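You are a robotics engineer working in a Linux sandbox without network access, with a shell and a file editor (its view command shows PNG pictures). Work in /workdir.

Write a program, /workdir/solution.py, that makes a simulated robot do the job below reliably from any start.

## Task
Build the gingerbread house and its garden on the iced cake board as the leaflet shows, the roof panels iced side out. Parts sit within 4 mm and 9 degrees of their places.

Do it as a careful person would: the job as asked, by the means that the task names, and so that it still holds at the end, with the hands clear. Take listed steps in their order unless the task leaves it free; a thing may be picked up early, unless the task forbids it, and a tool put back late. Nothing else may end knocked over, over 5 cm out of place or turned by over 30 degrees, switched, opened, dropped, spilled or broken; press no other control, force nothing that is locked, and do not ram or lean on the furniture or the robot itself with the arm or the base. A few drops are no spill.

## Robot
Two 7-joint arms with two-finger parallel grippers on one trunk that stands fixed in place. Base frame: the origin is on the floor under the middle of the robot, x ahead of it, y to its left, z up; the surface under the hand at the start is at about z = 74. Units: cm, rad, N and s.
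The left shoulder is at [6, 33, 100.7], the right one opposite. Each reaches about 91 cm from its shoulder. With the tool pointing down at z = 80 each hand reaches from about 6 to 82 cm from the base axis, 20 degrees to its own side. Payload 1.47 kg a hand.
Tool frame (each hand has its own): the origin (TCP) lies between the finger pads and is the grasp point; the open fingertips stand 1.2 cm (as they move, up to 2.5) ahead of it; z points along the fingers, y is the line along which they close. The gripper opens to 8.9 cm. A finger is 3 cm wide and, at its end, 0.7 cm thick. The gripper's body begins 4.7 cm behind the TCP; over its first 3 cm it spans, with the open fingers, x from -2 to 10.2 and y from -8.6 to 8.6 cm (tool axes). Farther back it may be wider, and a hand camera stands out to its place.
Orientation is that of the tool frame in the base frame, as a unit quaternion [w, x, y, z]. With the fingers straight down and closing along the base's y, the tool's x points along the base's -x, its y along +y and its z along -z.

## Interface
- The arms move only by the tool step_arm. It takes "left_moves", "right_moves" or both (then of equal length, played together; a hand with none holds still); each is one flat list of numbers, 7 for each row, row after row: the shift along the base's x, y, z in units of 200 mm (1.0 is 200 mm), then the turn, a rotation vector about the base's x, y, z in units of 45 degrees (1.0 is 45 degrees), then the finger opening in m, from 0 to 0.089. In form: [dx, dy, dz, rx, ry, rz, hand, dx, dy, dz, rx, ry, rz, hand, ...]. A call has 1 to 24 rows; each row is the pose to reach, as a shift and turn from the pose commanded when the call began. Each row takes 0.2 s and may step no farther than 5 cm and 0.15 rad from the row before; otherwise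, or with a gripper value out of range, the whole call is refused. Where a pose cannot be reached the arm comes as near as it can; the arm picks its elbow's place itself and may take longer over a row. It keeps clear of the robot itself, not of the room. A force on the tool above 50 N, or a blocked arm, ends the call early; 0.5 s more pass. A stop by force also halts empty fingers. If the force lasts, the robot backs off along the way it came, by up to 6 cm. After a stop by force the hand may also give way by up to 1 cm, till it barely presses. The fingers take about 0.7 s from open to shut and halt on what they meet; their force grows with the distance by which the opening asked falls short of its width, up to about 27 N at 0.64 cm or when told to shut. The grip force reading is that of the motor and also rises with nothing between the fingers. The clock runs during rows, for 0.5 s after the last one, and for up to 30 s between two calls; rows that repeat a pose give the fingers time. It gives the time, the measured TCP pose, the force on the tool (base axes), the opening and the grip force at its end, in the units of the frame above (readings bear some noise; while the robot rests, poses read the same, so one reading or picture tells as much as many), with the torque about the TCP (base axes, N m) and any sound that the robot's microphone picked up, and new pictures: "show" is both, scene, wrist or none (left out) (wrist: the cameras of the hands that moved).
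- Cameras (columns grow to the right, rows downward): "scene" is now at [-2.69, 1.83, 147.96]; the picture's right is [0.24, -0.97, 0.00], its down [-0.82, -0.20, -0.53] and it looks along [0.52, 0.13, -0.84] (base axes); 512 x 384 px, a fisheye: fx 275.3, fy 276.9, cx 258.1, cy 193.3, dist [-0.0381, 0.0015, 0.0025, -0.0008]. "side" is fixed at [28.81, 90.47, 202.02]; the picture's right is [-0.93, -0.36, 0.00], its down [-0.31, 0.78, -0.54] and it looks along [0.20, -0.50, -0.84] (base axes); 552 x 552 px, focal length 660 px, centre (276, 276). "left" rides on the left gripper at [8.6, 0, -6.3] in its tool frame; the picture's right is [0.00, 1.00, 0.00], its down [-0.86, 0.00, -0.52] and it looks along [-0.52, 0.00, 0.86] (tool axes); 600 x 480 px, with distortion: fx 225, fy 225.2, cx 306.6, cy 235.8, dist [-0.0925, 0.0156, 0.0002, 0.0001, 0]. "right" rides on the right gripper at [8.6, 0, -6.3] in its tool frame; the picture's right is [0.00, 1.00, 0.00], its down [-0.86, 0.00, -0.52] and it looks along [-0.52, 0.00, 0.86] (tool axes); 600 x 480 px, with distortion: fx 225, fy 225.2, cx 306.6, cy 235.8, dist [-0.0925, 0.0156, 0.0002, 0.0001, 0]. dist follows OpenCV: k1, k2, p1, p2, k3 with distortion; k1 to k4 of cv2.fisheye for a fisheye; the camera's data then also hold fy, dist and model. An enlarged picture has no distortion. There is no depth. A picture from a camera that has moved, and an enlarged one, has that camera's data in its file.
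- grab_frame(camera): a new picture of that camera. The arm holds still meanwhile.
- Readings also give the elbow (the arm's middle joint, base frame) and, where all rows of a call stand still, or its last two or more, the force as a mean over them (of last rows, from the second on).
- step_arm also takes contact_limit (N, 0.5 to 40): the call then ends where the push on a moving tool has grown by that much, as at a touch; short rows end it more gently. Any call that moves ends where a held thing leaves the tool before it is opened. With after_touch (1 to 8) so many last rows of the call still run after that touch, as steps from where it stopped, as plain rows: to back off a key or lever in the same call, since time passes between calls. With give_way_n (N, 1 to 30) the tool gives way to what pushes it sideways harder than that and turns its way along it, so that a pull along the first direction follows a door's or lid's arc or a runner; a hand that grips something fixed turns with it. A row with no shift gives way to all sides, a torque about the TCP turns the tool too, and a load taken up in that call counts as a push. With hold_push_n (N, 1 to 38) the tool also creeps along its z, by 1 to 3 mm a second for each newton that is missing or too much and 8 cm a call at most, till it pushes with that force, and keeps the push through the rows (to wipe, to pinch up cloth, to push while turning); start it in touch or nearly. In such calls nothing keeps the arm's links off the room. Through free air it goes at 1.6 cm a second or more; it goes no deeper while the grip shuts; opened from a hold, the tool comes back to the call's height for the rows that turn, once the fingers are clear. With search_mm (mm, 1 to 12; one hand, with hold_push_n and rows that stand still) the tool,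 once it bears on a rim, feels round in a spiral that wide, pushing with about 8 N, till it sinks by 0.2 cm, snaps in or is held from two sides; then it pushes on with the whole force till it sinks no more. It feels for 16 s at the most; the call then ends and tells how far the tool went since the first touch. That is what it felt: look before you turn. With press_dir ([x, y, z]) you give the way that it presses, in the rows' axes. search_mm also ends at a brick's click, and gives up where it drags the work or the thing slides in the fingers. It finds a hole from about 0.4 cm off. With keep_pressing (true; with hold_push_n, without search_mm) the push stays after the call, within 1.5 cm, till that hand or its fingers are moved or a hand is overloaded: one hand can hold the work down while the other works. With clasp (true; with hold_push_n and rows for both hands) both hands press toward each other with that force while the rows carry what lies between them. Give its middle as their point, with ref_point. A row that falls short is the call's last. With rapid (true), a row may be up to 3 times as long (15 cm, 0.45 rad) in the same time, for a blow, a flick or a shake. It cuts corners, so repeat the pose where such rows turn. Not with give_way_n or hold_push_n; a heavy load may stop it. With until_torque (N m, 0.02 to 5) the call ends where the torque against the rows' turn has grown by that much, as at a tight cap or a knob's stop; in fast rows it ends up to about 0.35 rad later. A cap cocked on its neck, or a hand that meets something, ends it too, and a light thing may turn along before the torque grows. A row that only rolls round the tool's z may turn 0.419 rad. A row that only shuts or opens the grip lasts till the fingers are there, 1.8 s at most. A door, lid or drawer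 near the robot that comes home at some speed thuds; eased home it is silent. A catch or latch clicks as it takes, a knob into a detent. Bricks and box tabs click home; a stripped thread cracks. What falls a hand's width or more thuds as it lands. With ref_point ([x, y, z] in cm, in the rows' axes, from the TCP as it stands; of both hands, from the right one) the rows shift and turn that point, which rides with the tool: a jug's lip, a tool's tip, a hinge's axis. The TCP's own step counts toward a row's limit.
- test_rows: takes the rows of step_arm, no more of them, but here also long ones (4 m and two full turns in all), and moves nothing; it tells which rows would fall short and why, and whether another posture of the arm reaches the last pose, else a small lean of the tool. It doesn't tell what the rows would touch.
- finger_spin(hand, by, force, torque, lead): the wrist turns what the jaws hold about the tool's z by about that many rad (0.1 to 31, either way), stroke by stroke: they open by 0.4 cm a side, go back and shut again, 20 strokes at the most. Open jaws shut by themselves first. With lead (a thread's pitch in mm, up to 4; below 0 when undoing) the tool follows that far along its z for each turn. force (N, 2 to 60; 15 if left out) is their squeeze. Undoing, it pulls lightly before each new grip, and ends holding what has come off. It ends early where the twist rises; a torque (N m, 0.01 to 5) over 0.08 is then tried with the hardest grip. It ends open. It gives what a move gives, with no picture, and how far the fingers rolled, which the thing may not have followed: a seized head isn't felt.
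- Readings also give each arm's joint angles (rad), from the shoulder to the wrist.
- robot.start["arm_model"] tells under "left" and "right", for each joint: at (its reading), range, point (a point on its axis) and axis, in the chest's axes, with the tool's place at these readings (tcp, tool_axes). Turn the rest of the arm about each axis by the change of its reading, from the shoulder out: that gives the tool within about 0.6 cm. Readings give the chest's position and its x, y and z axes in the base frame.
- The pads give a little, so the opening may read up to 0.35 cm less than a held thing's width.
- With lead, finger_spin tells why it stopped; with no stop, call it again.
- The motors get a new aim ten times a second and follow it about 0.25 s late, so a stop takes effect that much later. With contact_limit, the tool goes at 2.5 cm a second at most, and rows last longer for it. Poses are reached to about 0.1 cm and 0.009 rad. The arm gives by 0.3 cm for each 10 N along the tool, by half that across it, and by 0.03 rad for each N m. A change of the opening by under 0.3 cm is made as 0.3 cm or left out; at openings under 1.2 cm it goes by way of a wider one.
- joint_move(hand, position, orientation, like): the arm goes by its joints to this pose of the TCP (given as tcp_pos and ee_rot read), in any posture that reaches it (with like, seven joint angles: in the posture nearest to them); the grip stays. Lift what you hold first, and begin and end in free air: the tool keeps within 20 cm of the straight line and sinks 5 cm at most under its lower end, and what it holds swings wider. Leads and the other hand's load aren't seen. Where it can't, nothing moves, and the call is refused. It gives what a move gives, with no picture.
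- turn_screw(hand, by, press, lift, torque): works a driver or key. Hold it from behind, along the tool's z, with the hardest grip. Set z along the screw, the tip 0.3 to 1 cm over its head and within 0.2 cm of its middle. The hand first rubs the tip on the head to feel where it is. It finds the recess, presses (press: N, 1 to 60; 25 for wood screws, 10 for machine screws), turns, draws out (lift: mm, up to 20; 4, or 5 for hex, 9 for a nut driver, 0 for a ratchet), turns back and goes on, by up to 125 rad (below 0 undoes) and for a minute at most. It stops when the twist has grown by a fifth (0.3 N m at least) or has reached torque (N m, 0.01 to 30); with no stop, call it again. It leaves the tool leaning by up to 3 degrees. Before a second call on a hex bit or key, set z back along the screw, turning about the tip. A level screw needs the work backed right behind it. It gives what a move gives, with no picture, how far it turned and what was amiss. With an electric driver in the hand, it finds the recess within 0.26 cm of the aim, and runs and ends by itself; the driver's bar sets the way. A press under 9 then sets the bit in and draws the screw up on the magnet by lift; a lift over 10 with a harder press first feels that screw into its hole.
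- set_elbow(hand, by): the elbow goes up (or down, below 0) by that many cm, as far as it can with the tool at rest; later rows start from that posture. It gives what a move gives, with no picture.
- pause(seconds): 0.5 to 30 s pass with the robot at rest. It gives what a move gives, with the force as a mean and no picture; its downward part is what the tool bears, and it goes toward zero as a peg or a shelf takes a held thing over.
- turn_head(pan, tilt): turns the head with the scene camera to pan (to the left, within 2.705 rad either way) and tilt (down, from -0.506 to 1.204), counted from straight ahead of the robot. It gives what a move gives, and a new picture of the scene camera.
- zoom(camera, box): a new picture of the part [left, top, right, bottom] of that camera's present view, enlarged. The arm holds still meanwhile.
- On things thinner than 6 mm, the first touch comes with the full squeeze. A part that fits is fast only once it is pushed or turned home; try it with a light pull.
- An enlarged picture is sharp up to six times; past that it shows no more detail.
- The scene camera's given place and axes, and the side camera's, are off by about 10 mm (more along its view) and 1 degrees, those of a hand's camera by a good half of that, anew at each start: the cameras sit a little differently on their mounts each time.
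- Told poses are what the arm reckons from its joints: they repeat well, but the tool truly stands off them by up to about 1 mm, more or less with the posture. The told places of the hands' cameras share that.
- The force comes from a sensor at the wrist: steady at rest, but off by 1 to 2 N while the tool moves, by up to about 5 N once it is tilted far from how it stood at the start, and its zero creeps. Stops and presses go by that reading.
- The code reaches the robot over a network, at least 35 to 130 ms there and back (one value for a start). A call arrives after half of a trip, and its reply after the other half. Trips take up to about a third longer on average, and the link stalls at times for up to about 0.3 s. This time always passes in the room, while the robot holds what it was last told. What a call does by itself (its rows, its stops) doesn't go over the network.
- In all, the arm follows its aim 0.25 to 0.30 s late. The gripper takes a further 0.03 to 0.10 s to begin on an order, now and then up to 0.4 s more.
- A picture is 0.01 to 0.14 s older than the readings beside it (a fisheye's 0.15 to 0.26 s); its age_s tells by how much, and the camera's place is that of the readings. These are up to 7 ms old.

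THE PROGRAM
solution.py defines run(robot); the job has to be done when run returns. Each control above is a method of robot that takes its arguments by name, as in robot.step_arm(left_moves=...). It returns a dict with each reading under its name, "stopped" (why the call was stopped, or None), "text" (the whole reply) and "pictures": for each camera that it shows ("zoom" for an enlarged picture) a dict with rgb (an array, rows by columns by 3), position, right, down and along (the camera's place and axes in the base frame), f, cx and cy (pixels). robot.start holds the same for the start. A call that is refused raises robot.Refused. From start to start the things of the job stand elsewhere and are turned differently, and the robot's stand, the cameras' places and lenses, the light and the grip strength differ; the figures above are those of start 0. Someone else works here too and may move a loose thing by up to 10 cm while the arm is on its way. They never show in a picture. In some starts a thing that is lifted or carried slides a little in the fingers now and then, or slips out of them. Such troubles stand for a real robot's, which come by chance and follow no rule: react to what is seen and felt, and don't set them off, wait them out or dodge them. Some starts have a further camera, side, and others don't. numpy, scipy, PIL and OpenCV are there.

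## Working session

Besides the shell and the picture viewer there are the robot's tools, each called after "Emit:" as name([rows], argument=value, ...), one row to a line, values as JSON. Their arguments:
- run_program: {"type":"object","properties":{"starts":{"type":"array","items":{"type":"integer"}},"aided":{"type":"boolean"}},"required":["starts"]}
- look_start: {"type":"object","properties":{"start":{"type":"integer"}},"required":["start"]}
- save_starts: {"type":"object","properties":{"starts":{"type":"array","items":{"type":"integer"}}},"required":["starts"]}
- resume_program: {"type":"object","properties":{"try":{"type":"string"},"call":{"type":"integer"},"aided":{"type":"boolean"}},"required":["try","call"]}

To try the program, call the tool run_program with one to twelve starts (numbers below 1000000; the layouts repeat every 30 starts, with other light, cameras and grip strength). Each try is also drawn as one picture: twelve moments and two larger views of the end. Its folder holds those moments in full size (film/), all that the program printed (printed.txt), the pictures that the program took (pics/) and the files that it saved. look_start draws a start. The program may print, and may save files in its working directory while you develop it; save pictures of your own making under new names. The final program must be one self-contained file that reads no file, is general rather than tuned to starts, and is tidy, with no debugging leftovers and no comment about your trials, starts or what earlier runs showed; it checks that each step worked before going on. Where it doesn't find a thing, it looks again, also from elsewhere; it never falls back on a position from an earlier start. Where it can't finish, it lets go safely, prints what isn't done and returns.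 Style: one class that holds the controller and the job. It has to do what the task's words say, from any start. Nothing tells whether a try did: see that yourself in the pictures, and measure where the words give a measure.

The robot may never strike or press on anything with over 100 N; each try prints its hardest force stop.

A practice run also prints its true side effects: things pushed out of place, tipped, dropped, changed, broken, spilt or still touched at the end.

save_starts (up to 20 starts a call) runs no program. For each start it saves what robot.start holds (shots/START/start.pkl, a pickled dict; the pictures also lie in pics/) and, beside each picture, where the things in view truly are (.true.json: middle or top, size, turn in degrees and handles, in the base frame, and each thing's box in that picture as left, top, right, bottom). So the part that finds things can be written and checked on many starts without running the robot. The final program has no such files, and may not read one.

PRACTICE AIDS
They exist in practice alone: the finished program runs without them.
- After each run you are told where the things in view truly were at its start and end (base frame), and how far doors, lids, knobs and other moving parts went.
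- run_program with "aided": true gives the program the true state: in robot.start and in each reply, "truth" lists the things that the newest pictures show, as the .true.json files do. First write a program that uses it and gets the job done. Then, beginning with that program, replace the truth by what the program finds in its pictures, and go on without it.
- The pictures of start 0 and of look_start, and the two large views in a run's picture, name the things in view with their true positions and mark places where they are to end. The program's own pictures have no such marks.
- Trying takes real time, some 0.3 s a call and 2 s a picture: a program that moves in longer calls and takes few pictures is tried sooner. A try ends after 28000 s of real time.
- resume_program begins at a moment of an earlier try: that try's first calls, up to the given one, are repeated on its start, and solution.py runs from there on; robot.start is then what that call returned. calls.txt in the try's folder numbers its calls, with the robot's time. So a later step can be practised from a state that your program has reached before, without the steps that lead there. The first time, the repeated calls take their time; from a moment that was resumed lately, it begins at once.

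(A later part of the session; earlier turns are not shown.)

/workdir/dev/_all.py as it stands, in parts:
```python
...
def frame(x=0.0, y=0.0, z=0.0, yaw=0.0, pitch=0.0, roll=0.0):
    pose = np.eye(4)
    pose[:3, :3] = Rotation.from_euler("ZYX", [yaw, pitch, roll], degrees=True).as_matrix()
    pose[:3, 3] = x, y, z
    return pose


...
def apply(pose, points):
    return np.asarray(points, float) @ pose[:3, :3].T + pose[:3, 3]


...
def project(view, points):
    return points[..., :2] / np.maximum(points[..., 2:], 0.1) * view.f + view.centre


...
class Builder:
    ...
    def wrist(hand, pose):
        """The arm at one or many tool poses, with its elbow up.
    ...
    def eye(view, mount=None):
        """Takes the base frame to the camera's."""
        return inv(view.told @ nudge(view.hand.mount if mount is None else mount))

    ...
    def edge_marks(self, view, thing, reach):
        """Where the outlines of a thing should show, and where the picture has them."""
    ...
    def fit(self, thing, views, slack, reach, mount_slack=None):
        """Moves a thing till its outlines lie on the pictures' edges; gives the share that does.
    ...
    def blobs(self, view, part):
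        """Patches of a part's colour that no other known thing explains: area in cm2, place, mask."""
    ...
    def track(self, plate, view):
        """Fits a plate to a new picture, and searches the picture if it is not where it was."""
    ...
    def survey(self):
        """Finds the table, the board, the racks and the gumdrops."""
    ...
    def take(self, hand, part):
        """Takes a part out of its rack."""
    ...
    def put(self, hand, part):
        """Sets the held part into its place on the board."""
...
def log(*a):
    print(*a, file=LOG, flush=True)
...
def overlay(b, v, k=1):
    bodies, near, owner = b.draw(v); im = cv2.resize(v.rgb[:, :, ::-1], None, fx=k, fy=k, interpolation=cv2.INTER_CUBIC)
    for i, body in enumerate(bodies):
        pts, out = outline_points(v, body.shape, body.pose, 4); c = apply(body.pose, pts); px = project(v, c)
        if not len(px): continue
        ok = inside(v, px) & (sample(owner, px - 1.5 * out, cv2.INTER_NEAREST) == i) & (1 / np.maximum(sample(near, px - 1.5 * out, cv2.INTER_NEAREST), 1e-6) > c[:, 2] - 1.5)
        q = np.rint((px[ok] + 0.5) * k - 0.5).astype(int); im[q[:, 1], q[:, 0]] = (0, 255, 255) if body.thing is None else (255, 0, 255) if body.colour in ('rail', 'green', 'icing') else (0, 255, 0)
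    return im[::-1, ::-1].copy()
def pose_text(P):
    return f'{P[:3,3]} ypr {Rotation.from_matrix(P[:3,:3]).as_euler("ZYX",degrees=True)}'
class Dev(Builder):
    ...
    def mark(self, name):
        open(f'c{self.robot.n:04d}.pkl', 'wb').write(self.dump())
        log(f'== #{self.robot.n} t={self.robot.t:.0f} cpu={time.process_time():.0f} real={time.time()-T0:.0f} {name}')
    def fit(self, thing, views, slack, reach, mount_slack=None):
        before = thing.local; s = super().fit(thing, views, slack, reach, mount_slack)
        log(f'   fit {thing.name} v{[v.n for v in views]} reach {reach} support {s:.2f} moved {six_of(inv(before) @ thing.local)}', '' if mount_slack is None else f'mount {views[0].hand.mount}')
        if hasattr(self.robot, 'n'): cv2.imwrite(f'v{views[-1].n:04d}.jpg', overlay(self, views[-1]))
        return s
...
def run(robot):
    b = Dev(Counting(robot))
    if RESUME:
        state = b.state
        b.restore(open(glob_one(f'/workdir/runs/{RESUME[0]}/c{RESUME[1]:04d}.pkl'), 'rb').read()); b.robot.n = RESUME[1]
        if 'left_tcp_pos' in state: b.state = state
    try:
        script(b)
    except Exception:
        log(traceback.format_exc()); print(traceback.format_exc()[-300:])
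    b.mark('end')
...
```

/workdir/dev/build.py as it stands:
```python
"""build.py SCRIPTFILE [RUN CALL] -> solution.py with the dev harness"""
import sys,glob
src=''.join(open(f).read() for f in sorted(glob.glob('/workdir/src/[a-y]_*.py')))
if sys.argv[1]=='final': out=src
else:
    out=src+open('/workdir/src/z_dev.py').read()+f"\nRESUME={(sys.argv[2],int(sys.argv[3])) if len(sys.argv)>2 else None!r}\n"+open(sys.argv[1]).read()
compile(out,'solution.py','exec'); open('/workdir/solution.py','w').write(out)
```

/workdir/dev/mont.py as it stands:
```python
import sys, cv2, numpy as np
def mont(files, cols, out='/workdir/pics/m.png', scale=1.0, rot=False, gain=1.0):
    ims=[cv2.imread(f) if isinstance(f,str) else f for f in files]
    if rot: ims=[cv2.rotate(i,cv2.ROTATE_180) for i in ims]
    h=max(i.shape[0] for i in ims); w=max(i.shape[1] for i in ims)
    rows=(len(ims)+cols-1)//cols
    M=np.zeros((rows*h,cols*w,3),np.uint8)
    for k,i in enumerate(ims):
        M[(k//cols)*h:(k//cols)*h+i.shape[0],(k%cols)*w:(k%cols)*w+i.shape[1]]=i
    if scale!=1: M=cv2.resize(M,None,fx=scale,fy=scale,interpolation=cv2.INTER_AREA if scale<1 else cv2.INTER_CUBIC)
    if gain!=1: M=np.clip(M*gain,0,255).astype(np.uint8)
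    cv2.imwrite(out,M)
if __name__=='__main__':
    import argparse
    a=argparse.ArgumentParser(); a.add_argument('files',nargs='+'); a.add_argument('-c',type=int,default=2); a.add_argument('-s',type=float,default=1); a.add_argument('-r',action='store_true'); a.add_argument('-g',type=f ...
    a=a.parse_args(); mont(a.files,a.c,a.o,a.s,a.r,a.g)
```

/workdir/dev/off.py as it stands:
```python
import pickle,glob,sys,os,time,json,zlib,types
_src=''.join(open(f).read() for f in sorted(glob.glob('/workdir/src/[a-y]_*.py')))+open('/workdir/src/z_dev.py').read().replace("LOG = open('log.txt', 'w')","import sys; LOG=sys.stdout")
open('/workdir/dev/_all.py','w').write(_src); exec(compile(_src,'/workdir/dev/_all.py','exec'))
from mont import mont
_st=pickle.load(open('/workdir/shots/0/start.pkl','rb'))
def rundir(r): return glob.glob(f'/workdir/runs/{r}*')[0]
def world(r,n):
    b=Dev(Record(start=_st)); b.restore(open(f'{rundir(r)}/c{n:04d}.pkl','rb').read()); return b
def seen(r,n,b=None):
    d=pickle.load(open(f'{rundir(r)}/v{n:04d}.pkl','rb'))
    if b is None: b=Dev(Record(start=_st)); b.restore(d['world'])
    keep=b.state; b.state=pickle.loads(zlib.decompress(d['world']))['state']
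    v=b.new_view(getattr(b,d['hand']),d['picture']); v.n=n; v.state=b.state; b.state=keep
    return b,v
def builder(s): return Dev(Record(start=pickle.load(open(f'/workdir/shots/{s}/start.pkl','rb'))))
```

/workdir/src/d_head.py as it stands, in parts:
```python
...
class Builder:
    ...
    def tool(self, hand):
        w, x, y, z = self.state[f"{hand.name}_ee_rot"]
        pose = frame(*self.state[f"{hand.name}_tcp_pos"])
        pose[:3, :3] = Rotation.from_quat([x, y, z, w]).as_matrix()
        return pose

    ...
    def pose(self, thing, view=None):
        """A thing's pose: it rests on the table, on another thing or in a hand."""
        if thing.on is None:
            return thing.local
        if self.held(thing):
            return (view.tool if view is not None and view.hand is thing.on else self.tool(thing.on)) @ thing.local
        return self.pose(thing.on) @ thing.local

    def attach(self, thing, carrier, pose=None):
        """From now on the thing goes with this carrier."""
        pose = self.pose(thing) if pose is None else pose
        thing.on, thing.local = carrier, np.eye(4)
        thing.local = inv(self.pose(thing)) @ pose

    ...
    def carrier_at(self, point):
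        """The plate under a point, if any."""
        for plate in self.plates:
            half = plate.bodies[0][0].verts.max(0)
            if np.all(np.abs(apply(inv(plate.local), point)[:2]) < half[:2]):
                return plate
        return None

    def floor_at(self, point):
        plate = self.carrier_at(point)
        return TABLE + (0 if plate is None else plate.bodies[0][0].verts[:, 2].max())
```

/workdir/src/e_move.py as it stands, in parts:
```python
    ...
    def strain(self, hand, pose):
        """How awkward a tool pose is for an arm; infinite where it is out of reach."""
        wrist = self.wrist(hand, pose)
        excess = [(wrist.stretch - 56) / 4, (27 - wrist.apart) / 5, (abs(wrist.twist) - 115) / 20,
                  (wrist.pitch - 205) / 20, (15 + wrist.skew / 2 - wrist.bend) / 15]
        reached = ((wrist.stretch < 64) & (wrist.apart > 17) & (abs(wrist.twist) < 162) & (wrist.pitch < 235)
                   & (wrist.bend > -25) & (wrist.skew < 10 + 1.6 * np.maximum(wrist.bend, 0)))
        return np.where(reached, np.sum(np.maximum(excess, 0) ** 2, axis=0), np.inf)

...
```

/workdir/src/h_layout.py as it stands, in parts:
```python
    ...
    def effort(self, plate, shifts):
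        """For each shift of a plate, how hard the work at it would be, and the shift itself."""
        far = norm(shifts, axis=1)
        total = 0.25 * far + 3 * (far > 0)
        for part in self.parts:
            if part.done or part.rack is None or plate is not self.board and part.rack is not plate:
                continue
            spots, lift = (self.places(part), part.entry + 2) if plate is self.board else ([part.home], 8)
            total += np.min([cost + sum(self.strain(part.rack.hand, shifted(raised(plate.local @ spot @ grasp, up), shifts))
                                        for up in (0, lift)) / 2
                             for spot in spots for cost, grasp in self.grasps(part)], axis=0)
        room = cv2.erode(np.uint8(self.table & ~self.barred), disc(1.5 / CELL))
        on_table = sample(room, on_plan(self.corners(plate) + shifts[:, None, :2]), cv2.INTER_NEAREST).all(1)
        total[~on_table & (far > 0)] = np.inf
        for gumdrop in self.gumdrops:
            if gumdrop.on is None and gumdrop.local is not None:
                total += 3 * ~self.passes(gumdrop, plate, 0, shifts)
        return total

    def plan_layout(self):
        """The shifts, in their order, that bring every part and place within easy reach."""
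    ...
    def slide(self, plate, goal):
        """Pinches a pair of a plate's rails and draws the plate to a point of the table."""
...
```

View /workdir/pics/m.png

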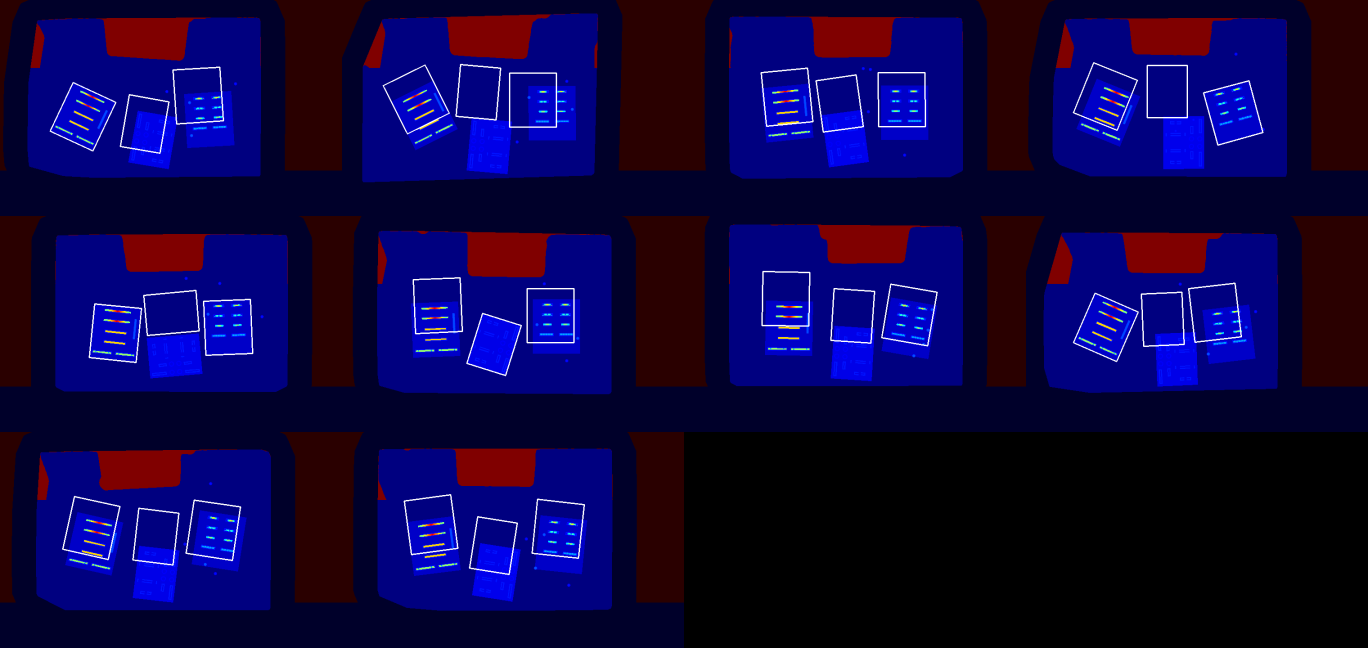

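```bash
cd /workdir; sed -i 's|(wrist.stretch - 56) / 4|(wrist.stretch - 59) / 2.5|' src/e_move.py; sed -i 's|total = 0.25 \* far + 3 \* (far > 0)|total = 0.35 * far + 3 * (far > 0)|' src/h_layout.py; cd dev; python t9.py | grep -v back | cut -c1-200; cd ..
cat > dev/s2.py <<'E'
def script(b):
    views=b.survey()
    for g in b.gumdrops:
        L=[x.point for v in views for x in b.blobs(v,g) if 1.4<x.area<5 and x.point[0]<93]
        if L:
            p=max(L,key=lambda p:sum(norm(p-q)<2 for q in L)); b.attach(g,b.carrier_at(p),frame(*p[:2],b.floor_at(p))); log(g.name,p)
    for p in b.plates: log(p.name,pose_text(p.local)); p.origin=p.local[:3,3].copy()
    b.mark('surveyed')
    for p,sh in b.plan_layout():
        log('slide',p.name,sh); b.slide(p,p.origin+sh); log(pose_text(p.local)); b.mark('slid')
    for part in b.parts[:4]:
        b.take(part.rack.hand,part); b.mark('took '+part.name)
        b.put(part.rack.hand,part); b.mark('put '+part.name)
E
python dev/build.py dev/s2.py
```

```text
0 garde [-9.  -4.5] r lever 4.0|board [-9. -3.] l lever 0.5 3.7
    wall:0/0.0 wall:0/0.0 gabl:0/0.0 gabl:0/0.0 roof:0/2.6 roof:0/0.3 cand:0/0.0 tree:0/3.0 tree:0/3.0 tree:0/0.0 tree:0/0.0 fenc:12/0.3 fenc:0/0.0 man:0/4.0 man:0/4.0
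1 garde [-6. -9.] r lever 0.4|board [-27.  -6.] l lever 1.8|house [-7.5 -3. ] l lever 7.2 3.6
    wall:0/0.0 wall:0/0.0 gabl:0/0.0 gabl:0/0.0 roof:0/2.5 roof:0/0.2 cand:0/0.0 tree:0/3.0 tree:0/3.0 tree:0/0.0 tree:0/0.0 fenc:12/1.4 fenc:0/0.0 man:12/6.9 man:12/4.0
2 board [-13.5  -1.5] r lever 3.4|house [-6.  0.] l lever 7.0|garde [-6.  0.] r lever 4.8 3.0
    wall:0/0.0 wall:0/0.0 gabl:0/0.0 gabl:0/0.0 roof:0/0.7 roof:0/0.1 cand:0/0.0 tree:0/3.0 tree:0/3.0 tree:0/0.1 tree:0/1.3 fenc:12/0.3 fenc:0/0.0 man:0/4.1 man:0/4.0
3 board [-25.5  -7.5] l lever 2.3|house [-6.  -1.5] l lever 0.2 3.9
    wall:0/0.0 wall:0/0.0 gabl:0/0.0 gabl:0/0.0 roof:0/0.3 roof:0/2.8 cand:0/0.0 tree:0/3.0 tree:0/3.3 tree:0/0.1 tree:0/0.9 fenc:0/0.0 fenc:0/0.0 man:12/4.0 man:12/4.0
4 board [-21.   -1.5] l lever 6.7 3.5
    wall:0/0.0 wall:0/0.0 gabl:0/0.0 gabl:0/0.0 roof:0/0.5 roof:0/0.3 cand:0/0.0 tree:0/3.0 tree:0/3.0 tree:0/0.0 tree:0/0.0 fenc:0/0.0 fenc:0/0.0 man:0/4.0 man:0/4.0
5 house [-10.5   0. ] l lever 7.7|garde [-6.  -1.5] r lever 4.4 2.1
    wall:0/0.0 wall:0/0.0 gabl:0/0.0 gabl:0/0.0 roof:0/0.4 roof:0/2.1 cand:0/0.0 tree:0/3.0 tree:12/3.0 tree:0/0.0 tree:12/1.1 fenc:0/0.0 fenc:0/0.0 man:0/4.0 man:0/4.0
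6 board [-18.    1.5] r lever 3.4|house [-13.5  -1.5] l lever 6.7|garde [-6.  0.] r lever 4.6 2.9
    wall:0/0.0 wall:0/0.0 gabl:0/0.0 gabl:0/0.0 roof:0/1.2 roof:0/0.2 cand:0/0.0 tree:0/3.0 tree:0/3.0 tree:0/0.0 tree:0/0.9 fenc:0/0.1 fenc:0/0.0 man:12/4.0 man:12/4.2
7 garde [-9. -6.] r lever 3.8|board [-19.5  -7.5] l lever 1.7 4.3
    wall:0/0.0 wall:0/0.0 gabl:0/0.0 gabl:0/0.0 roof:0/1.6 roof:0/0.2 cand:0/0.0 tree:0/3.0 tree:0/3.0 tree:0/0.0 tree:0/0.6 fenc:12/0.4 fenc:0/0.0 man:12/8.1 man:12/4.1
8 board [-13.5   0. ] l lever 2.8|house [-7.5  0. ] l lever 5.4|garde [-6. -3.] r lever 3.3 2.8
    wall:0/0.0 wall:0/0.0 gabl:0/0.0 gabl:0/0.0 roof:0/0.3 roof:0/2.7 cand:0/0.0 tree:0/3.0 tree:12/3.0 tree:0/0.0 tree:12/0.2 fenc:0/0.0 fenc:0/0.0 man:0/4.0 man:0/4.0
9 board [-9.  -1.5] l lever 1.7|house [-9.  -1.5] l lever 7.8|garde [-7.5  0. ] r lever 4.7 2.9
    wall:0/0.0 wall:0/0.0 gabl:0/0.0 gabl:0/0.0 roof:0/0.4 roof:0/2.7 cand:0/0.0 tree:0/3.0 tree:12/3.0 tree:0/0.0 tree:12/0.3 fenc:0/0.0 fenc:0/0.0 man:0/4.0 man:0/4.0
```

Emit:
run_program(starts=[0,6], aided=true)

```text
start 0: the program ran to its end; ended at 162 s after 48 calls; force stops 0; side effects: none; picture: runs/013_start0/film.png
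truly, at the start (base frame, cm): iced cake board middle [51.1, 14.6, 75.0], turned 170.0 degrees; gingerbread wall middle [47.6, 59.6, 78.2], turned -115.0 degrees; gingerbread gable middle [61.2, 46.2, 80.9], turned -115.0 degrees; gingerbread roof panel middle [50.3, 51.3, 79.2], turned -115.0 degrees; tree foot middle [73.1, -9.6, 77.5], turned -86.0 degrees; tree top middle [78.6, -9.3, 78.8], turned -86.0 degrees; gingerbread man middle [67.6, -10.0, 78.1], turned -86.0 degrees; gingerbread fence middle [62.1, -9.8, 76.6], turned -86.0 degrees; gingerbread wall middle [42.2, 48.1, 78.2], turned -115.0 degrees; gingerbread gable middle [66.1, 43.8, 80.9], turned -115.0 degrees; gingerbread roof panel middle [55.6, 48.8, 79.2], turned -115.0 degrees; tree foot middle [73.7, -19.6, 77.5], turned -86.0 degrees; tree top middle [79.2, -19.3, 78.8], turned -86.0 degrees; gingerbread man middle [68.2, -20.0, 78.1], turned -86.0 degrees; gingerbread fence middle [62.8, -20.8, 76.6], turned -86.0 degrees; candy stick middle [53.6, 38.2, 76.3], turned -25.0 degrees
truly, at the end (base frame, cm): iced cake board middle [51.1, 14.6, 75.0], turned 170.0 degrees; gingerbread wall middle [47.6, 59.6, 78.2], turned -115.0 degrees; gingerbread gable middle [61.2, 46.2, 80.9], turned -115.0 degrees; gingerbread roof panel middle [50.3, 51.3, 79.2], turned -115.0 degrees; tree foot middle [73.1, -9.6, 77.5], turned -86.0 degrees; tree top middle [78.6, -9.3, 78.8], turned -86.0 degrees; gingerbread man middle [67.6, -10.0, 78.1], turned -86.0 degrees; gingerbread fence middle [62.1, -9.8, 76.6], turned -86.0 degrees; gingerbread wall middle [42.2, 48.1, 78.2], turned -115.0 degrees; gingerbread gable middle [66.1, 43.8, 80.9], turned -115.0 degrees; gingerbread roof panel middle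 [55.6, 48.8, 79.2], turned -115.0 degrees; tree foot middle [73.7, -19.6, 77.5], turned -86.0 degrees; tree top middle [79.2, -19.3, 78.8], turned -86.0 degrees; gingerbread man middle [68.2, -20.0, 78.1], turned -86.0 degrees; gingerbread fence middle [62.8, -20.8, 76.6], turned -86.0 degrees; candy stick middle [53.6, 38.2, 76.3], turned -25.0 degrees
^^^^^^
  File "solution.py", line 700, in look_from
    self.travel(hand, pose, rest=2)
    ~~~~~~~~~~~^^^^^^^^^^^^^^^^^^^^
  File "solution.py", line 643, in travel
    raise Trouble(f"the {hand.name} hand did not get where it should")
<run_path>.Trouble: the right hand did not get where it should

start 6: the program ran to its end; ended at 486 s after 184 calls; force stops 0; side effects: ginger gable0 is still touched; picture: runs/013_start6/film.png
truly, at the start (base frame, cm): iced cake board middle [64.5, 1.3, 75.0], turned 176.0 degrees; gingerbread wall middle [62.6, 44.9, 78.2], turned -91.0 degrees; gingerbread gable middle [80.5, 38.2, 80.9], turned -91.0 degrees; gingerbread roof panel middle [68.5, 38.4, 79.2], turned -91.0 degrees; tree foot middle [72.3, -26.3, 77.5], turned -100.0 degrees; tree top middle [77.7, -27.3, 78.8], turned -100.0 degrees; gingerbread man middle [66.8, -25.4, 78.1], turned -100.0 degrees; gingerbread fence middle [61.5, -23.9, 76.6], turned -100.0 degrees; gingerbread wall middle [62.4, 32.1, 78.2], turned -91.0 degrees; gingerbread gable middle [86.0, 38.1, 80.9], turned -91.0 degrees; gingerbread roof panel middle [74.3, 38.3, 79.2], turned -91.0 degrees; tree foot middle [70.5, -36.2, 77.5], turned -100.0 degrees; tree top middle [76.0, -37.1, 78.8], turned -100.0 degrees; gingerbread man middle [65.1, -35.2, 78.1], turned -100.0 degrees; gingerbread fence middle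 [59.6, -34.8, 76.6], turned -100.0 degrees; candy stick middle [76.8, 27.8, 76.3], turned -1.0 degrees
truly, at the end (base frame, cm): iced cake board middle [46.5, 2.7, 75.0], turned 176.0 degrees; gingerbread wall middle [50.1, -2.0, 78.7], turned -94.0 degrees; gingerbread gable middle [45.5, -5.2, 85.0], turned -4.0 degrees; gingerbread roof panel middle [55.3, 36.8, 79.2], turned -92.0 degrees; tree foot middle [66.5, -26.3, 77.5], turned -99.0 degrees; tree top middle [71.9, -27.2, 78.8], turned -99.0 degrees; gingerbread man middle [61.1, -25.4, 78.1], turned -99.0 degrees; gingerbread fence middle [55.7, -24.0, 76.6], turned -99.0 degrees; gingerbread wall middle [41.8, -1.4, 78.6], turned -94.0 degrees; gingerbread gable middle [72.8, 36.5, 80.9], turned -92.0 degrees; gingerbread roof panel middle [61.1, 36.8, 79.2], turned -91.0 degrees; tree foot middle [64.8, -36.1, 77.5], turned -99.0 degrees; tree top middle [70.3, -37.0, 78.8], turned -99.0 degrees; gingerbread man middle [59.4, -35.2, 78.1], turned -99.0 degrees; gingerbread fence middle [53.9, -34.9, 76.6], turned -99.0 degrees; candy stick middle [63.6, 26.2, 76.3], turned -2.0 degrees
~~~^^^
  File "solution.py", line 1279, in script
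    b.put(part.rack.hand,part); b.mark('put '+part.name)
    ~~~~~^^^^^^^^^^^^^^^^^^^^^
  File "solution.py", line 1191, in put
    raise Trouble(f"the {part.name} does not go into its place")
<run_path>.Trouble: the gable does not go into its place
```

```bash
cd /workdir/runs; grep -v '^ *\(File\|~\|\^\)' 013_start0/log.txt | tail -n +7 | cut -c1-200 | head -14; echo; tail -n +7 013_start6/log.txt | grep -v '^ *\(File\|~\|\^\)' | cut -c1-170
```

```text
   fit board v[17] reach 2.0 support 0.99 moved [-0.11 -0.25 -0.    0.   -0.   -0.08] mount [-0.02  0.17 -0.56 -0.08 -0.56 -0.16]
   fit board v[17, 20] reach 2.0 support 0.97 moved [ 0.41 -0.02 -0.    0.    0.    0.38] mount [ 0.03  0.51 -0.48 -0.23 -0.43 -0.55]
   fit board v[17, 20, 23] reach 2.0 support 0.97 moved [ 0.04 -0.05  0.03 -0.02 -0.    0.09] mount [-0.01  0.57 -0.49 -0.22 -0.42 -0.64]
   fit board v[17, 20, 23, 26] reach 2.0 support 0.96 moved [ 0.02 -0.01  0.06 -0.02 -0.03  0.04] mount [-0.03  0.57 -0.52 -0.28 -0.39 -0.67]
   fit board v[17, 20, 23, 26, 14] reach 2.0 support 0.97 moved [ 0.   -0.01  0.05 -0.01  0.01  0.06] mount [-0.05  0.59 -0.51 -0.25 -0.34 -0.71]
   fit house rack v[31] reach 0.6 support 0.21 moved [-0.33 -0.05 -0.11 -0.02  0.1   0.45] 
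   fit house rack v[31] reach 2.0 support 0.70 moved [-0.35 -0.77 -0.03  0.04 -0.19  0.44] 
   #42 text: right hand out of reach, approached as far as the arm can: row 9 (row 9: the arm would meet the other arm; short by 0.5 cm and 0.035 rad)
   #45 text: right hand out of reach, approached as far as the arm can: row 18 (row 18: the arm would meet the other arm; short by 1.2 cm and 0.017 rad)
Traceback (most recent call last):

   fit board v[17] reach 2.0 support 0.99 moved [-0.12 -0.13  0.    0.   -0.   -0.45] mount [ 0.    0.2   0.35  0.31 -0.25  0.12]
   fit board v[17, 19] reach 2.0 support 0.97 moved [-0.06 -0.04 -0.    0.03  0.01  0.74] mount [ 0.27  0.12  0.43  0.29 -0.58 -0.53]
   fit board v[17, 19, 22] reach 2.0 support 0.97 moved [-0.06 -0.01  0.03  0.05  0.01 -0.07] mount [ 0.21  0.06  0.38  0.29 -0.46 -0.45]
   fit board v[17, 19, 22, 25] reach 2.0 support 0.96 moved [-0.01  0.01  0.02  0.08  0.01  0.33] mount [ 0.25  0.03  0.38  0.25 -0.46 -0.78]
   fit board v[17, 19, 22, 25, 14] reach 2.0 support 0.96 moved [-0.   -0.    0.01  0.07 -0.02  0.07] mount [ 0.26  0.02  0.38  0.23 -0.47 -0.83]
   fit house rack v[30] reach 0.6 support 0.66 moved [-0.1  -0.2  -0.06  0.08 -0.08  0.9 ] 
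   fit board v[37] reach 2.0 support 0.95 moved [-0.52  0.36 -0.   -0.   -0.    0.2 ] mount [ 0.01  0.64 -0.39 -1.22  0.09  0.17]
   fit board v[37, 40] reach 2.0 support 0.96 moved [ 0.43 -0.29 -0.   -0.   -0.03 -0.43] mount [ 0.25  0.44 -0.83 -1.16 -0.27  0.38]
   fit board v[37, 40, 42] reach 2.0 support 0.97 moved [-0.    0.   -0.   -0.01 -0.02 -0.  ] mount [ 0.26  0.44 -0.83 -1.15 -0.28  0.38]
   fit board v[37, 40, 42, 46] reach 2.0 support 0.96 moved [-0.    0.   -0.01 -0.02 -0.02 -0.01] mount [ 0.26  0.43 -0.82 -1.16 -0.29  0.39]
   fit board v[37, 40, 42, 46, 35] reach 2.0 support 0.96 moved [ 0.01  0.   -0.01 -0.02 -0.04 -0.02] mount [ 0.25  0.44 -0.82 -1.14 -0.26  0.42]
   fit garden rack v[48] reach 0.6 support 0.71 moved [ 0.75 -0.47 -0.19 -0.08 -0.01 -0.97] 
yellow gumdrop [ 64.03 -40.43  75.8 ]
red gumdrop [ 56.04 -37.98  75.8 ]
purple gumdrop [ 75.72 -42.69  75.8 ]
orange gumdrop [ 49.87 -32.51  75.8 ]
board [64.51  1.16 73.99] ypr [176.13  -0.04  -0.02]
house rack [73.88 38.29 73.94] ypr [-90.69  -0.09   0.08]
garden rack [ 65.06 -30.2   73.81] ypr [-99.98  -0.01  -0.08]
== #48 t=166 cpu=57 real=232 surveyed
slide board [-18.    1.5   0. ]
   fit board v[51] reach 0.6 support 0.98 moved [ 0.    0.04 -0.02 -0.06 -0.01  0.03] 
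   fit board v[58] reach 0.6 support 0.98 moved [-0.    0.01 -0.02 -0.04 -0.01 -0.03] 
[46.6   2.61 73.98] ypr [175.88  -0.01  -0.04]
== #58 t=199 cpu=61 real=271 slid
slide house rack [-13.5  -1.5   0. ]
   fit house rack v[64] reach 0.6 support 0.71 moved [-0.07  0.02 -0.01  0.25  0.21 -0.12] 
   fit house rack v[71] reach 0.6 support 0.70 moved [-0.07 -0.1   0.    0.15  0.17  0.1 ] 
[60.71 36.83 74.  ] ypr [-91.27   0.17   0.15]
== #71 t=229 cpu=63 real=311 slid
slide garden rack [-6.  0.  0.]
   fit garden rack v[74] reach 0.6 support 0.67 moved [ 0.06  0.   -0.1   0.1   0.09  0.07] 
   fit garden rack v[81] reach 0.6 support 0.67 moved [ 0.03 -0.05 -0.22  0.08  0.15  0.06] 
[ 59.29 -30.27  73.78] ypr [-99.37   0.15   0.08]
== #81 t=255 cpu=66 real=352 slid
   fit house rack v[85] reach 0.6 support 0.75 moved [ 0.07  0.12 -0.04  0.01 -0.26  0.03] 
   fit wall v[85] reach 0.3 support 0.84 moved [-0.04  0.    0.   -0.28 -0.01  0.06] 
== #89 t=276 cpu=67 real=383 took wall
   fit board v[93] reach 0.6 support 0.95 moved [ 0.12 -0.03  0.03  0.03  0.09  0.25] 
   fit wall v[93] reach 0.4 support 1.00 moved [-0.1   0.03 -0.06  0.01 -0.66  0.04] 
   sank 0 0 [ 0.   -0.04  0.15  0.05 -0.35 -0.02] [0.5, 0.4, 0.6]
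   fit board v[102] reach 0.6 support 0.94 moved [0.01 0.01 0.   0.03 0.02 0.03] 
   fit wall v[102] reach 0.5 support 0.98 moved [-0.    0.02 -0.21  0.54 -0.98  0.01] 
== #102 t=299 cpu=70 real=428 put wall
   fit house rack v[104] reach 0.6 support 0.72 moved [-0.05 -0.06 -0.12 -0.09 -0.11 -0.01] 
   fit wall v[104] reach 0.3 support 0.98 moved [-0.   -0.01  0.   -0.01 -0.   -0.  ] 
== #108 t=314 cpu=71 real=448 took wall
   fit board v[110] reach 0.6 support 0.89 moved [ 0.   -0.05  0.02  0.03 -0.04 -0.01] 
   fit wall v[110] reach 0.4 support 1.00 moved [ 0.02  0.05 -0.07  0.09 -0.54  0.05] 
   sank 0 0 [-0.04 -0.05  0.06  0.04  0.27  0.23] [2.7, -0.3, 0.9]
   fit board v[119] reach 0.6 support 0.93 moved [-0.01  0.01 -0.   -0.04 -0.07 -0.  ] 
   fit wall v[119] reach 0.5 support 1.00 moved [-0.05  0.03 -0.24  0.74 -0.39 -0.08] 
== #119 t=334 cpu=74 real=483 put wall
   fit house rack v[121] reach 0.6 support 0.67 moved [ 0.07  0.02 -0.06  0.14 -0.12  0.08] 
   fit gable v[121] reach 0.3 support 1.00 moved [-0.03  0.    0.   -0.07 -0.01 -0.01] 
== #125 t=349 cpu=75 real=500 took gable
   fit board v[128] reach 0.6 support 0.96 moved [ 0.02 -0.01 -0.03  0.1   0.1   0.09] 
   fit gable v[128] reach 0.4 support 0.86 moved [ 0.01  0.02 -0.07 -0.08  1.88  0.03] 
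   #134 stopped: stopped in row 18 (left hand): the force on the tool changed by as much as was asked; the 
   sank 0 0 [ 0.11  0.08 -1.87 -0.04 -0.02  0.11] [-0.4, 0.6, 0.1]
   #138 stopped: stopped in row 20 (left hand): the force on the tool changed by as much as was asked; the 
   sank 0 1 [ 0.18 -0.15 -1.8   0.08  0.09  0.11] [0.2, 0.2, 0.5]
   #145 stopped: stopped in row 19 (left hand): the force on the tool changed by as much as was asked; the 
   sank 0 -1 [ 0.17  0.29 -1.79  0.3  -0.15  0.11] [1.4, 1.5, 1.5]
   #152 stopped: stopped in row 19 (left hand): the force on the tool changed by as much as was asked; the 
   sank 1 0 [ 0.34  0.03 -1.73 -0.17 -0.59  0.11] [0.3, 0.6, 0.8]
   #158 stopped: stopped in row 20 (left hand): the force on the tool changed by as much as was asked; the 
   sank -1 0 [ 0.08  0.07 -4.89 -0.05 -0.25  0.11] [0.4, 0.8, 1.5]
   #165 stopped: stopped in row 19 (left hand): the force on the tool changed by as much as was asked; the 
   sank 1 1 [ 0.36 -0.16 -1.72 -0.04 -0.02  0.11] [0.1, 0.1, 0.1]
   #171 stopped: stopped in row 20 (left hand): the force on the tool changed by as much as was asked; the 
   sank -1 -1 [ 0.02  0.24 -4.88 -0.04 -0.14  0.11] [0.0, 1.3, 0.9]
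   #177 stopped: stopped in row 19 (left hand): the force on the tool changed by as much as was asked; the 
   sank 1 -1 [ 0.29  0.24 -1.7   0.07 -0.03  0.11] [0.7, 1.1, 0.8]
   #183 stopped: stopped in row 22 (left hand): the force on the tool changed by as much as was asked; the 
   sank -1 1 [ 0.08 -0.2  -4.85  0.08 -0.14 -0.23] [0.1, 0.1, 1.4]
Traceback (most recent call last):
<run_path>.Trouble: the gable does not go into its place

== #184 t=486 cpu=77 real=716 end
```

```bash
cd /workdir/runs/013_start6; ls film; python ../../dev/mont.py v0121.jpg v0128.jpg v0093.jpg v0119.jpg -c 2 -s 1.25 -g 1.2; sed -n 128,138p calls.txt
```

```text
00_0s.png
01_20s.png
02_74s.png
03_100s.png
04_122s.png
05_149s.png
06_201s.png
07_241s.png
08_285s.png
09_340s.png
10_424s.png
11_486s.png
128 357.5 s zoom
129 359.9 s step_arm
130 361.1 s step_arm
131 362.3 s step_arm
132 363.5 s step_arm
133 368.9 s step_arm
134 373.1 s step_arm
135 374.3 s step_arm
136 375.9 s step_arm
137 381.4 s step_arm
138 385.9 s step_arm
```

View /workdir/pics/m.png

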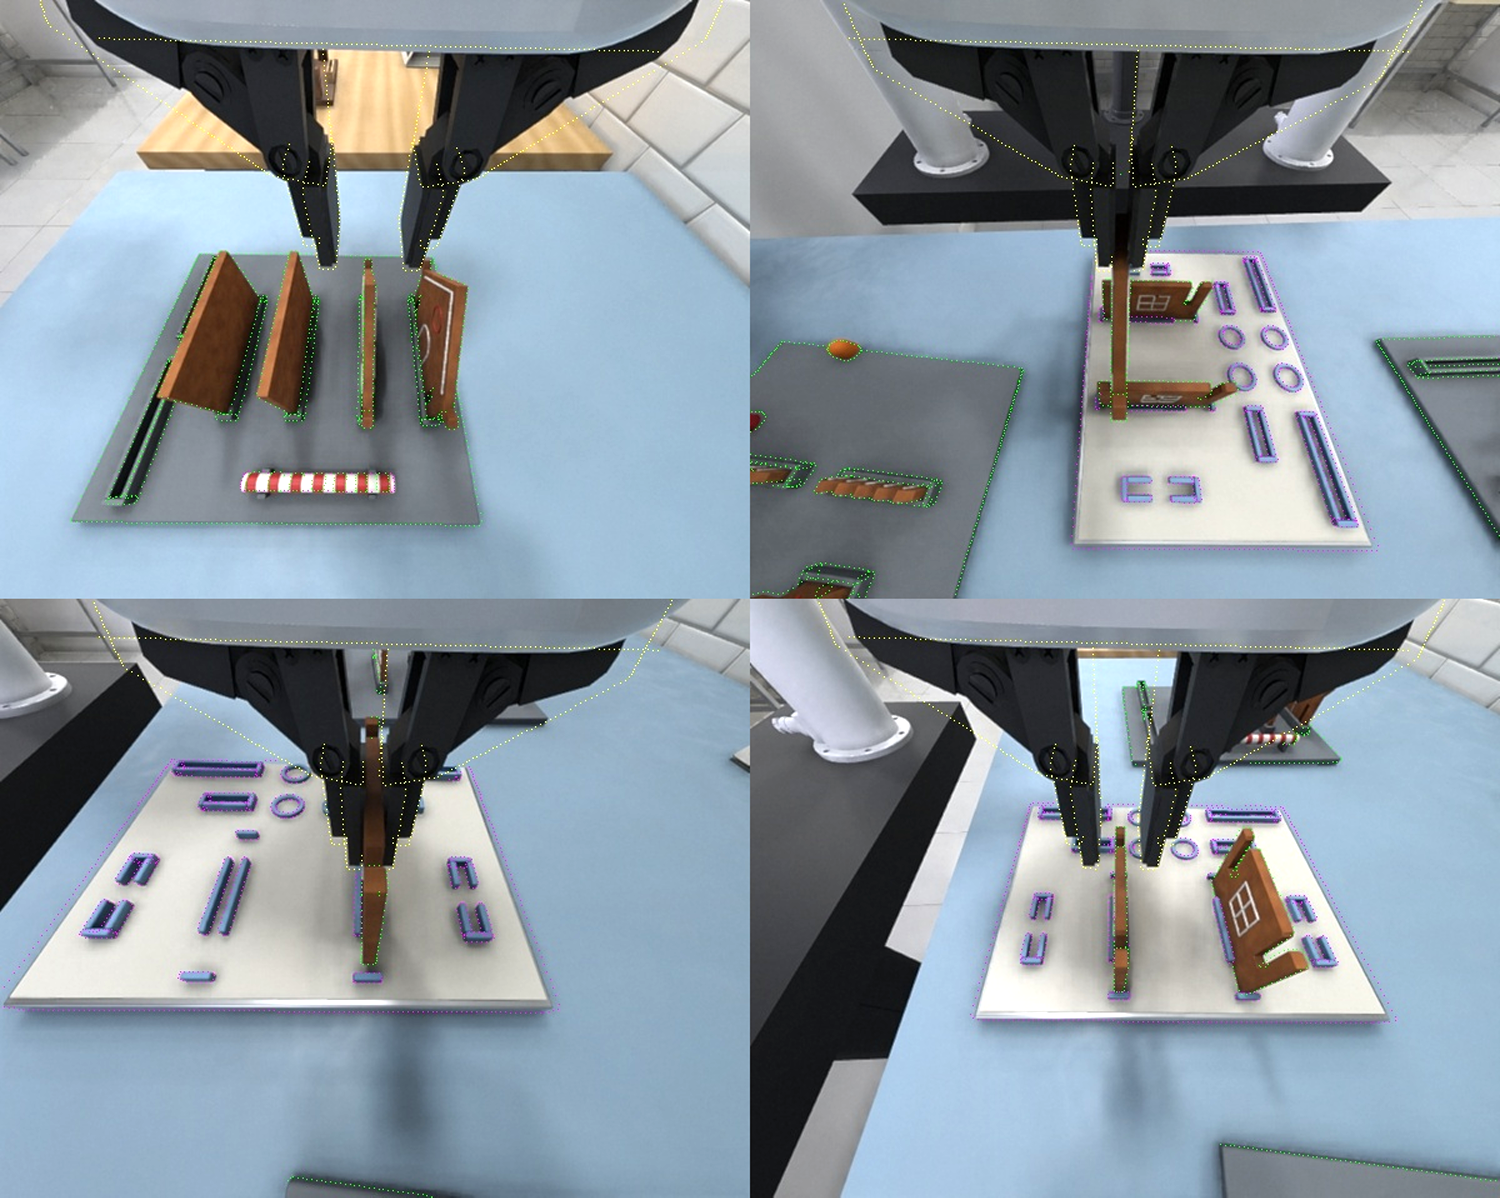

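View /workdir/runs/013_start6/film.png

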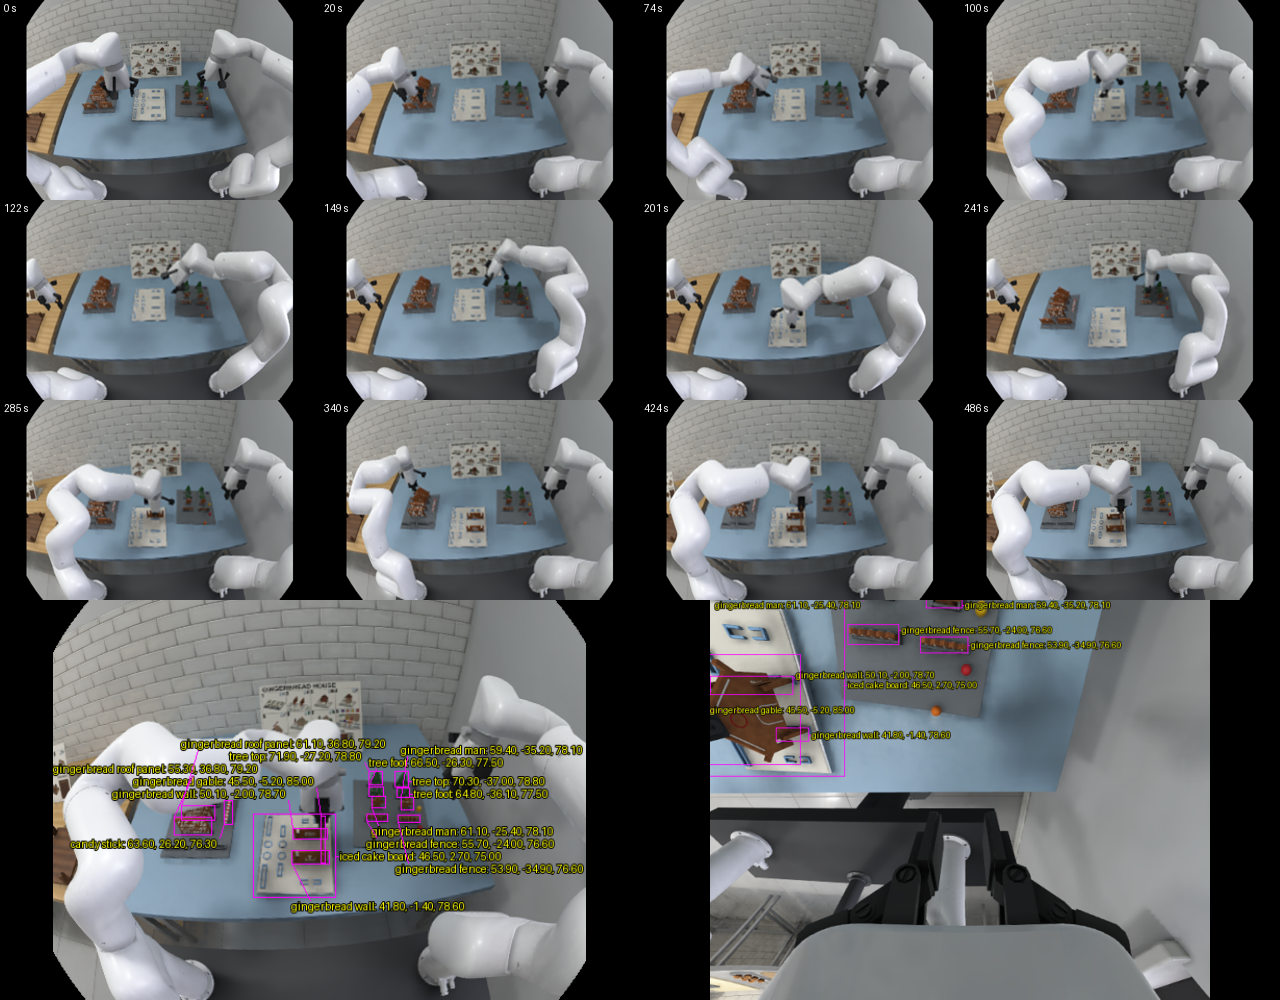

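```bash
cd /workdir/dev; cat > t8.py <<'E'
from off import *
b=world('013_start0',48); print(pose_text(b.tool(b.right)),b.wrist(b.right,b.tool(b.right)).centre,b.state['right_elbow'],b.state['left_elbow'],b.state['left_tcp_pos'])
for n in (93,110,128):
  for slack in ((0.3,0.06,0.15,0.4,3,0.2),(0.3,0.06,0.02,0.4,0.02,0.2),(0.02,0.06,0.02,0.4,0.02,0.2)):
    b,v=seen('013_start6',n); part=[p for p in b.parts if p.on is b.left][0]
    b.fit(part,[v],slack,0.4)
m=b.edge_marks(v,part,0.3); px=project(v,apply(b.eye(v)@b.pose(part,v),m.points)); r=np.sum((m.found-px)*m.outward,1)
print(np.column_stack([m.points,m.outward,r,m.clear])[::3])
im=overlay(b,v,6); cv2.imwrite('/workdir/pics/m.png',im[900:2200,1450:2150][::1])
E
python t8.py
```

```text
[ 39.95 -38.01 104.95] ypr [  0.23   0.11 179.89] [ 32.48 -36.86 129.66] [-2.32, -31.9, 129.32] [1.0, 32.19, 129.99] [40.0, 50.04, 104.95]
   fit wall v[93] reach 0.4 support 0.98 moved [-0.1   0.03 -0.06  0.02 -0.66  0.04] 
   fit wall v[93] reach 0.4 support 0.95 moved [-0.1   0.03 -0.    0.04 -0.    0.04] 
   fit wall v[93] reach 0.4 support 0.91 moved [-0.    0.03 -0.   -0.01 -0.    0.03] 
   fit wall v[110] reach 0.4 support 0.97 moved [-0.05  0.06 -0.1   0.09 -0.45  0.05] 
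   fit wall v[110] reach 0.4 support 0.89 moved [ 0.01  0.05 -0.    0.12 -0.    0.05] 
   fit wall v[110] reach 0.4 support 0.89 moved [ 0.    0.05 -0.    0.13 -0.    0.05] 
   fit gable v[128] reach 0.4 support 0.86 moved [ 0.01  0.02 -0.07 -0.08  1.88  0.03] 
   fit gable v[128] reach 0.4 support 0.82 moved [ 0.23  0.01 -0.   -0.02  0.    0.02] 
   fit gable v[128] reach 0.4 support 0.79 moved [-0.    0.01 -0.    0.   -0.    0.04] 
[[ 6.99 -0.35  6.06  1.    0.01 -1.75  1.  ]
 [ 7.2  -0.09  5.85  0.01 -1.    3.79  1.  ]
 [ 7.13  0.35  5.92 -1.   -0.03 -1.17  1.  ]
 [ 4.16 -0.35  7.64  1.    0.01 -1.83  1.  ]
 [ 4.57 -0.35  7.23  1.    0.01 -1.86  1.  ]
 [ 4.98 -0.35  6.82  1.    0.01 -1.87  1.  ]
 [ 5.39 -0.35  6.41  1.    0.01 -1.91  1.  ]
 [ 5.8  -0.35  6.    1.    0.01 -2.52  1.  ]
 [ 5.52  0.35  6.28 -1.   -0.03 -1.73  1.  ]
 [ 5.11  0.35  6.69 -1.   -0.03 -1.89  1.  ]
 [ 4.7   0.35  7.1  -1.   -0.03 -1.99  1.  ]
 [ 4.3   0.35  7.5  -1.   -0.03 -1.94  1.  ]
 [ 3.89  0.35  7.91 -1.   -0.03 -2.08  1.  ]]
```

```bash
cd /workdir/dev; cat > t8.py <<'E'
from off import *
ims=[]
for n,box in ((128,(250,200,350,360)),(121,(250,200,350,360)),(93,(250,170,350,330))):
    b,v=seen('013_start6',n)
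    if n==121: b.track(b.plates[1],v)
    else: b.track(b.board,v)
    x0,y0,x1,y1=box; ims.append(overlay(b,v,5)[y0*5:y1*5,x0*5:x1*5])
mont(ims,3)
E
python t8.py
```

```text
   fit board v[128] reach 0.6 support 0.96 moved [ 0.02 -0.01 -0.03  0.1   0.1   0.09] 
   fit house rack v[121] reach 0.6 support 0.67 moved [ 0.07  0.02 -0.06  0.14 -0.12  0.08] 
   fit board v[93] reach 0.6 support 0.95 moved [ 0.12 -0.03  0.03  0.03  0.09  0.25] 
```

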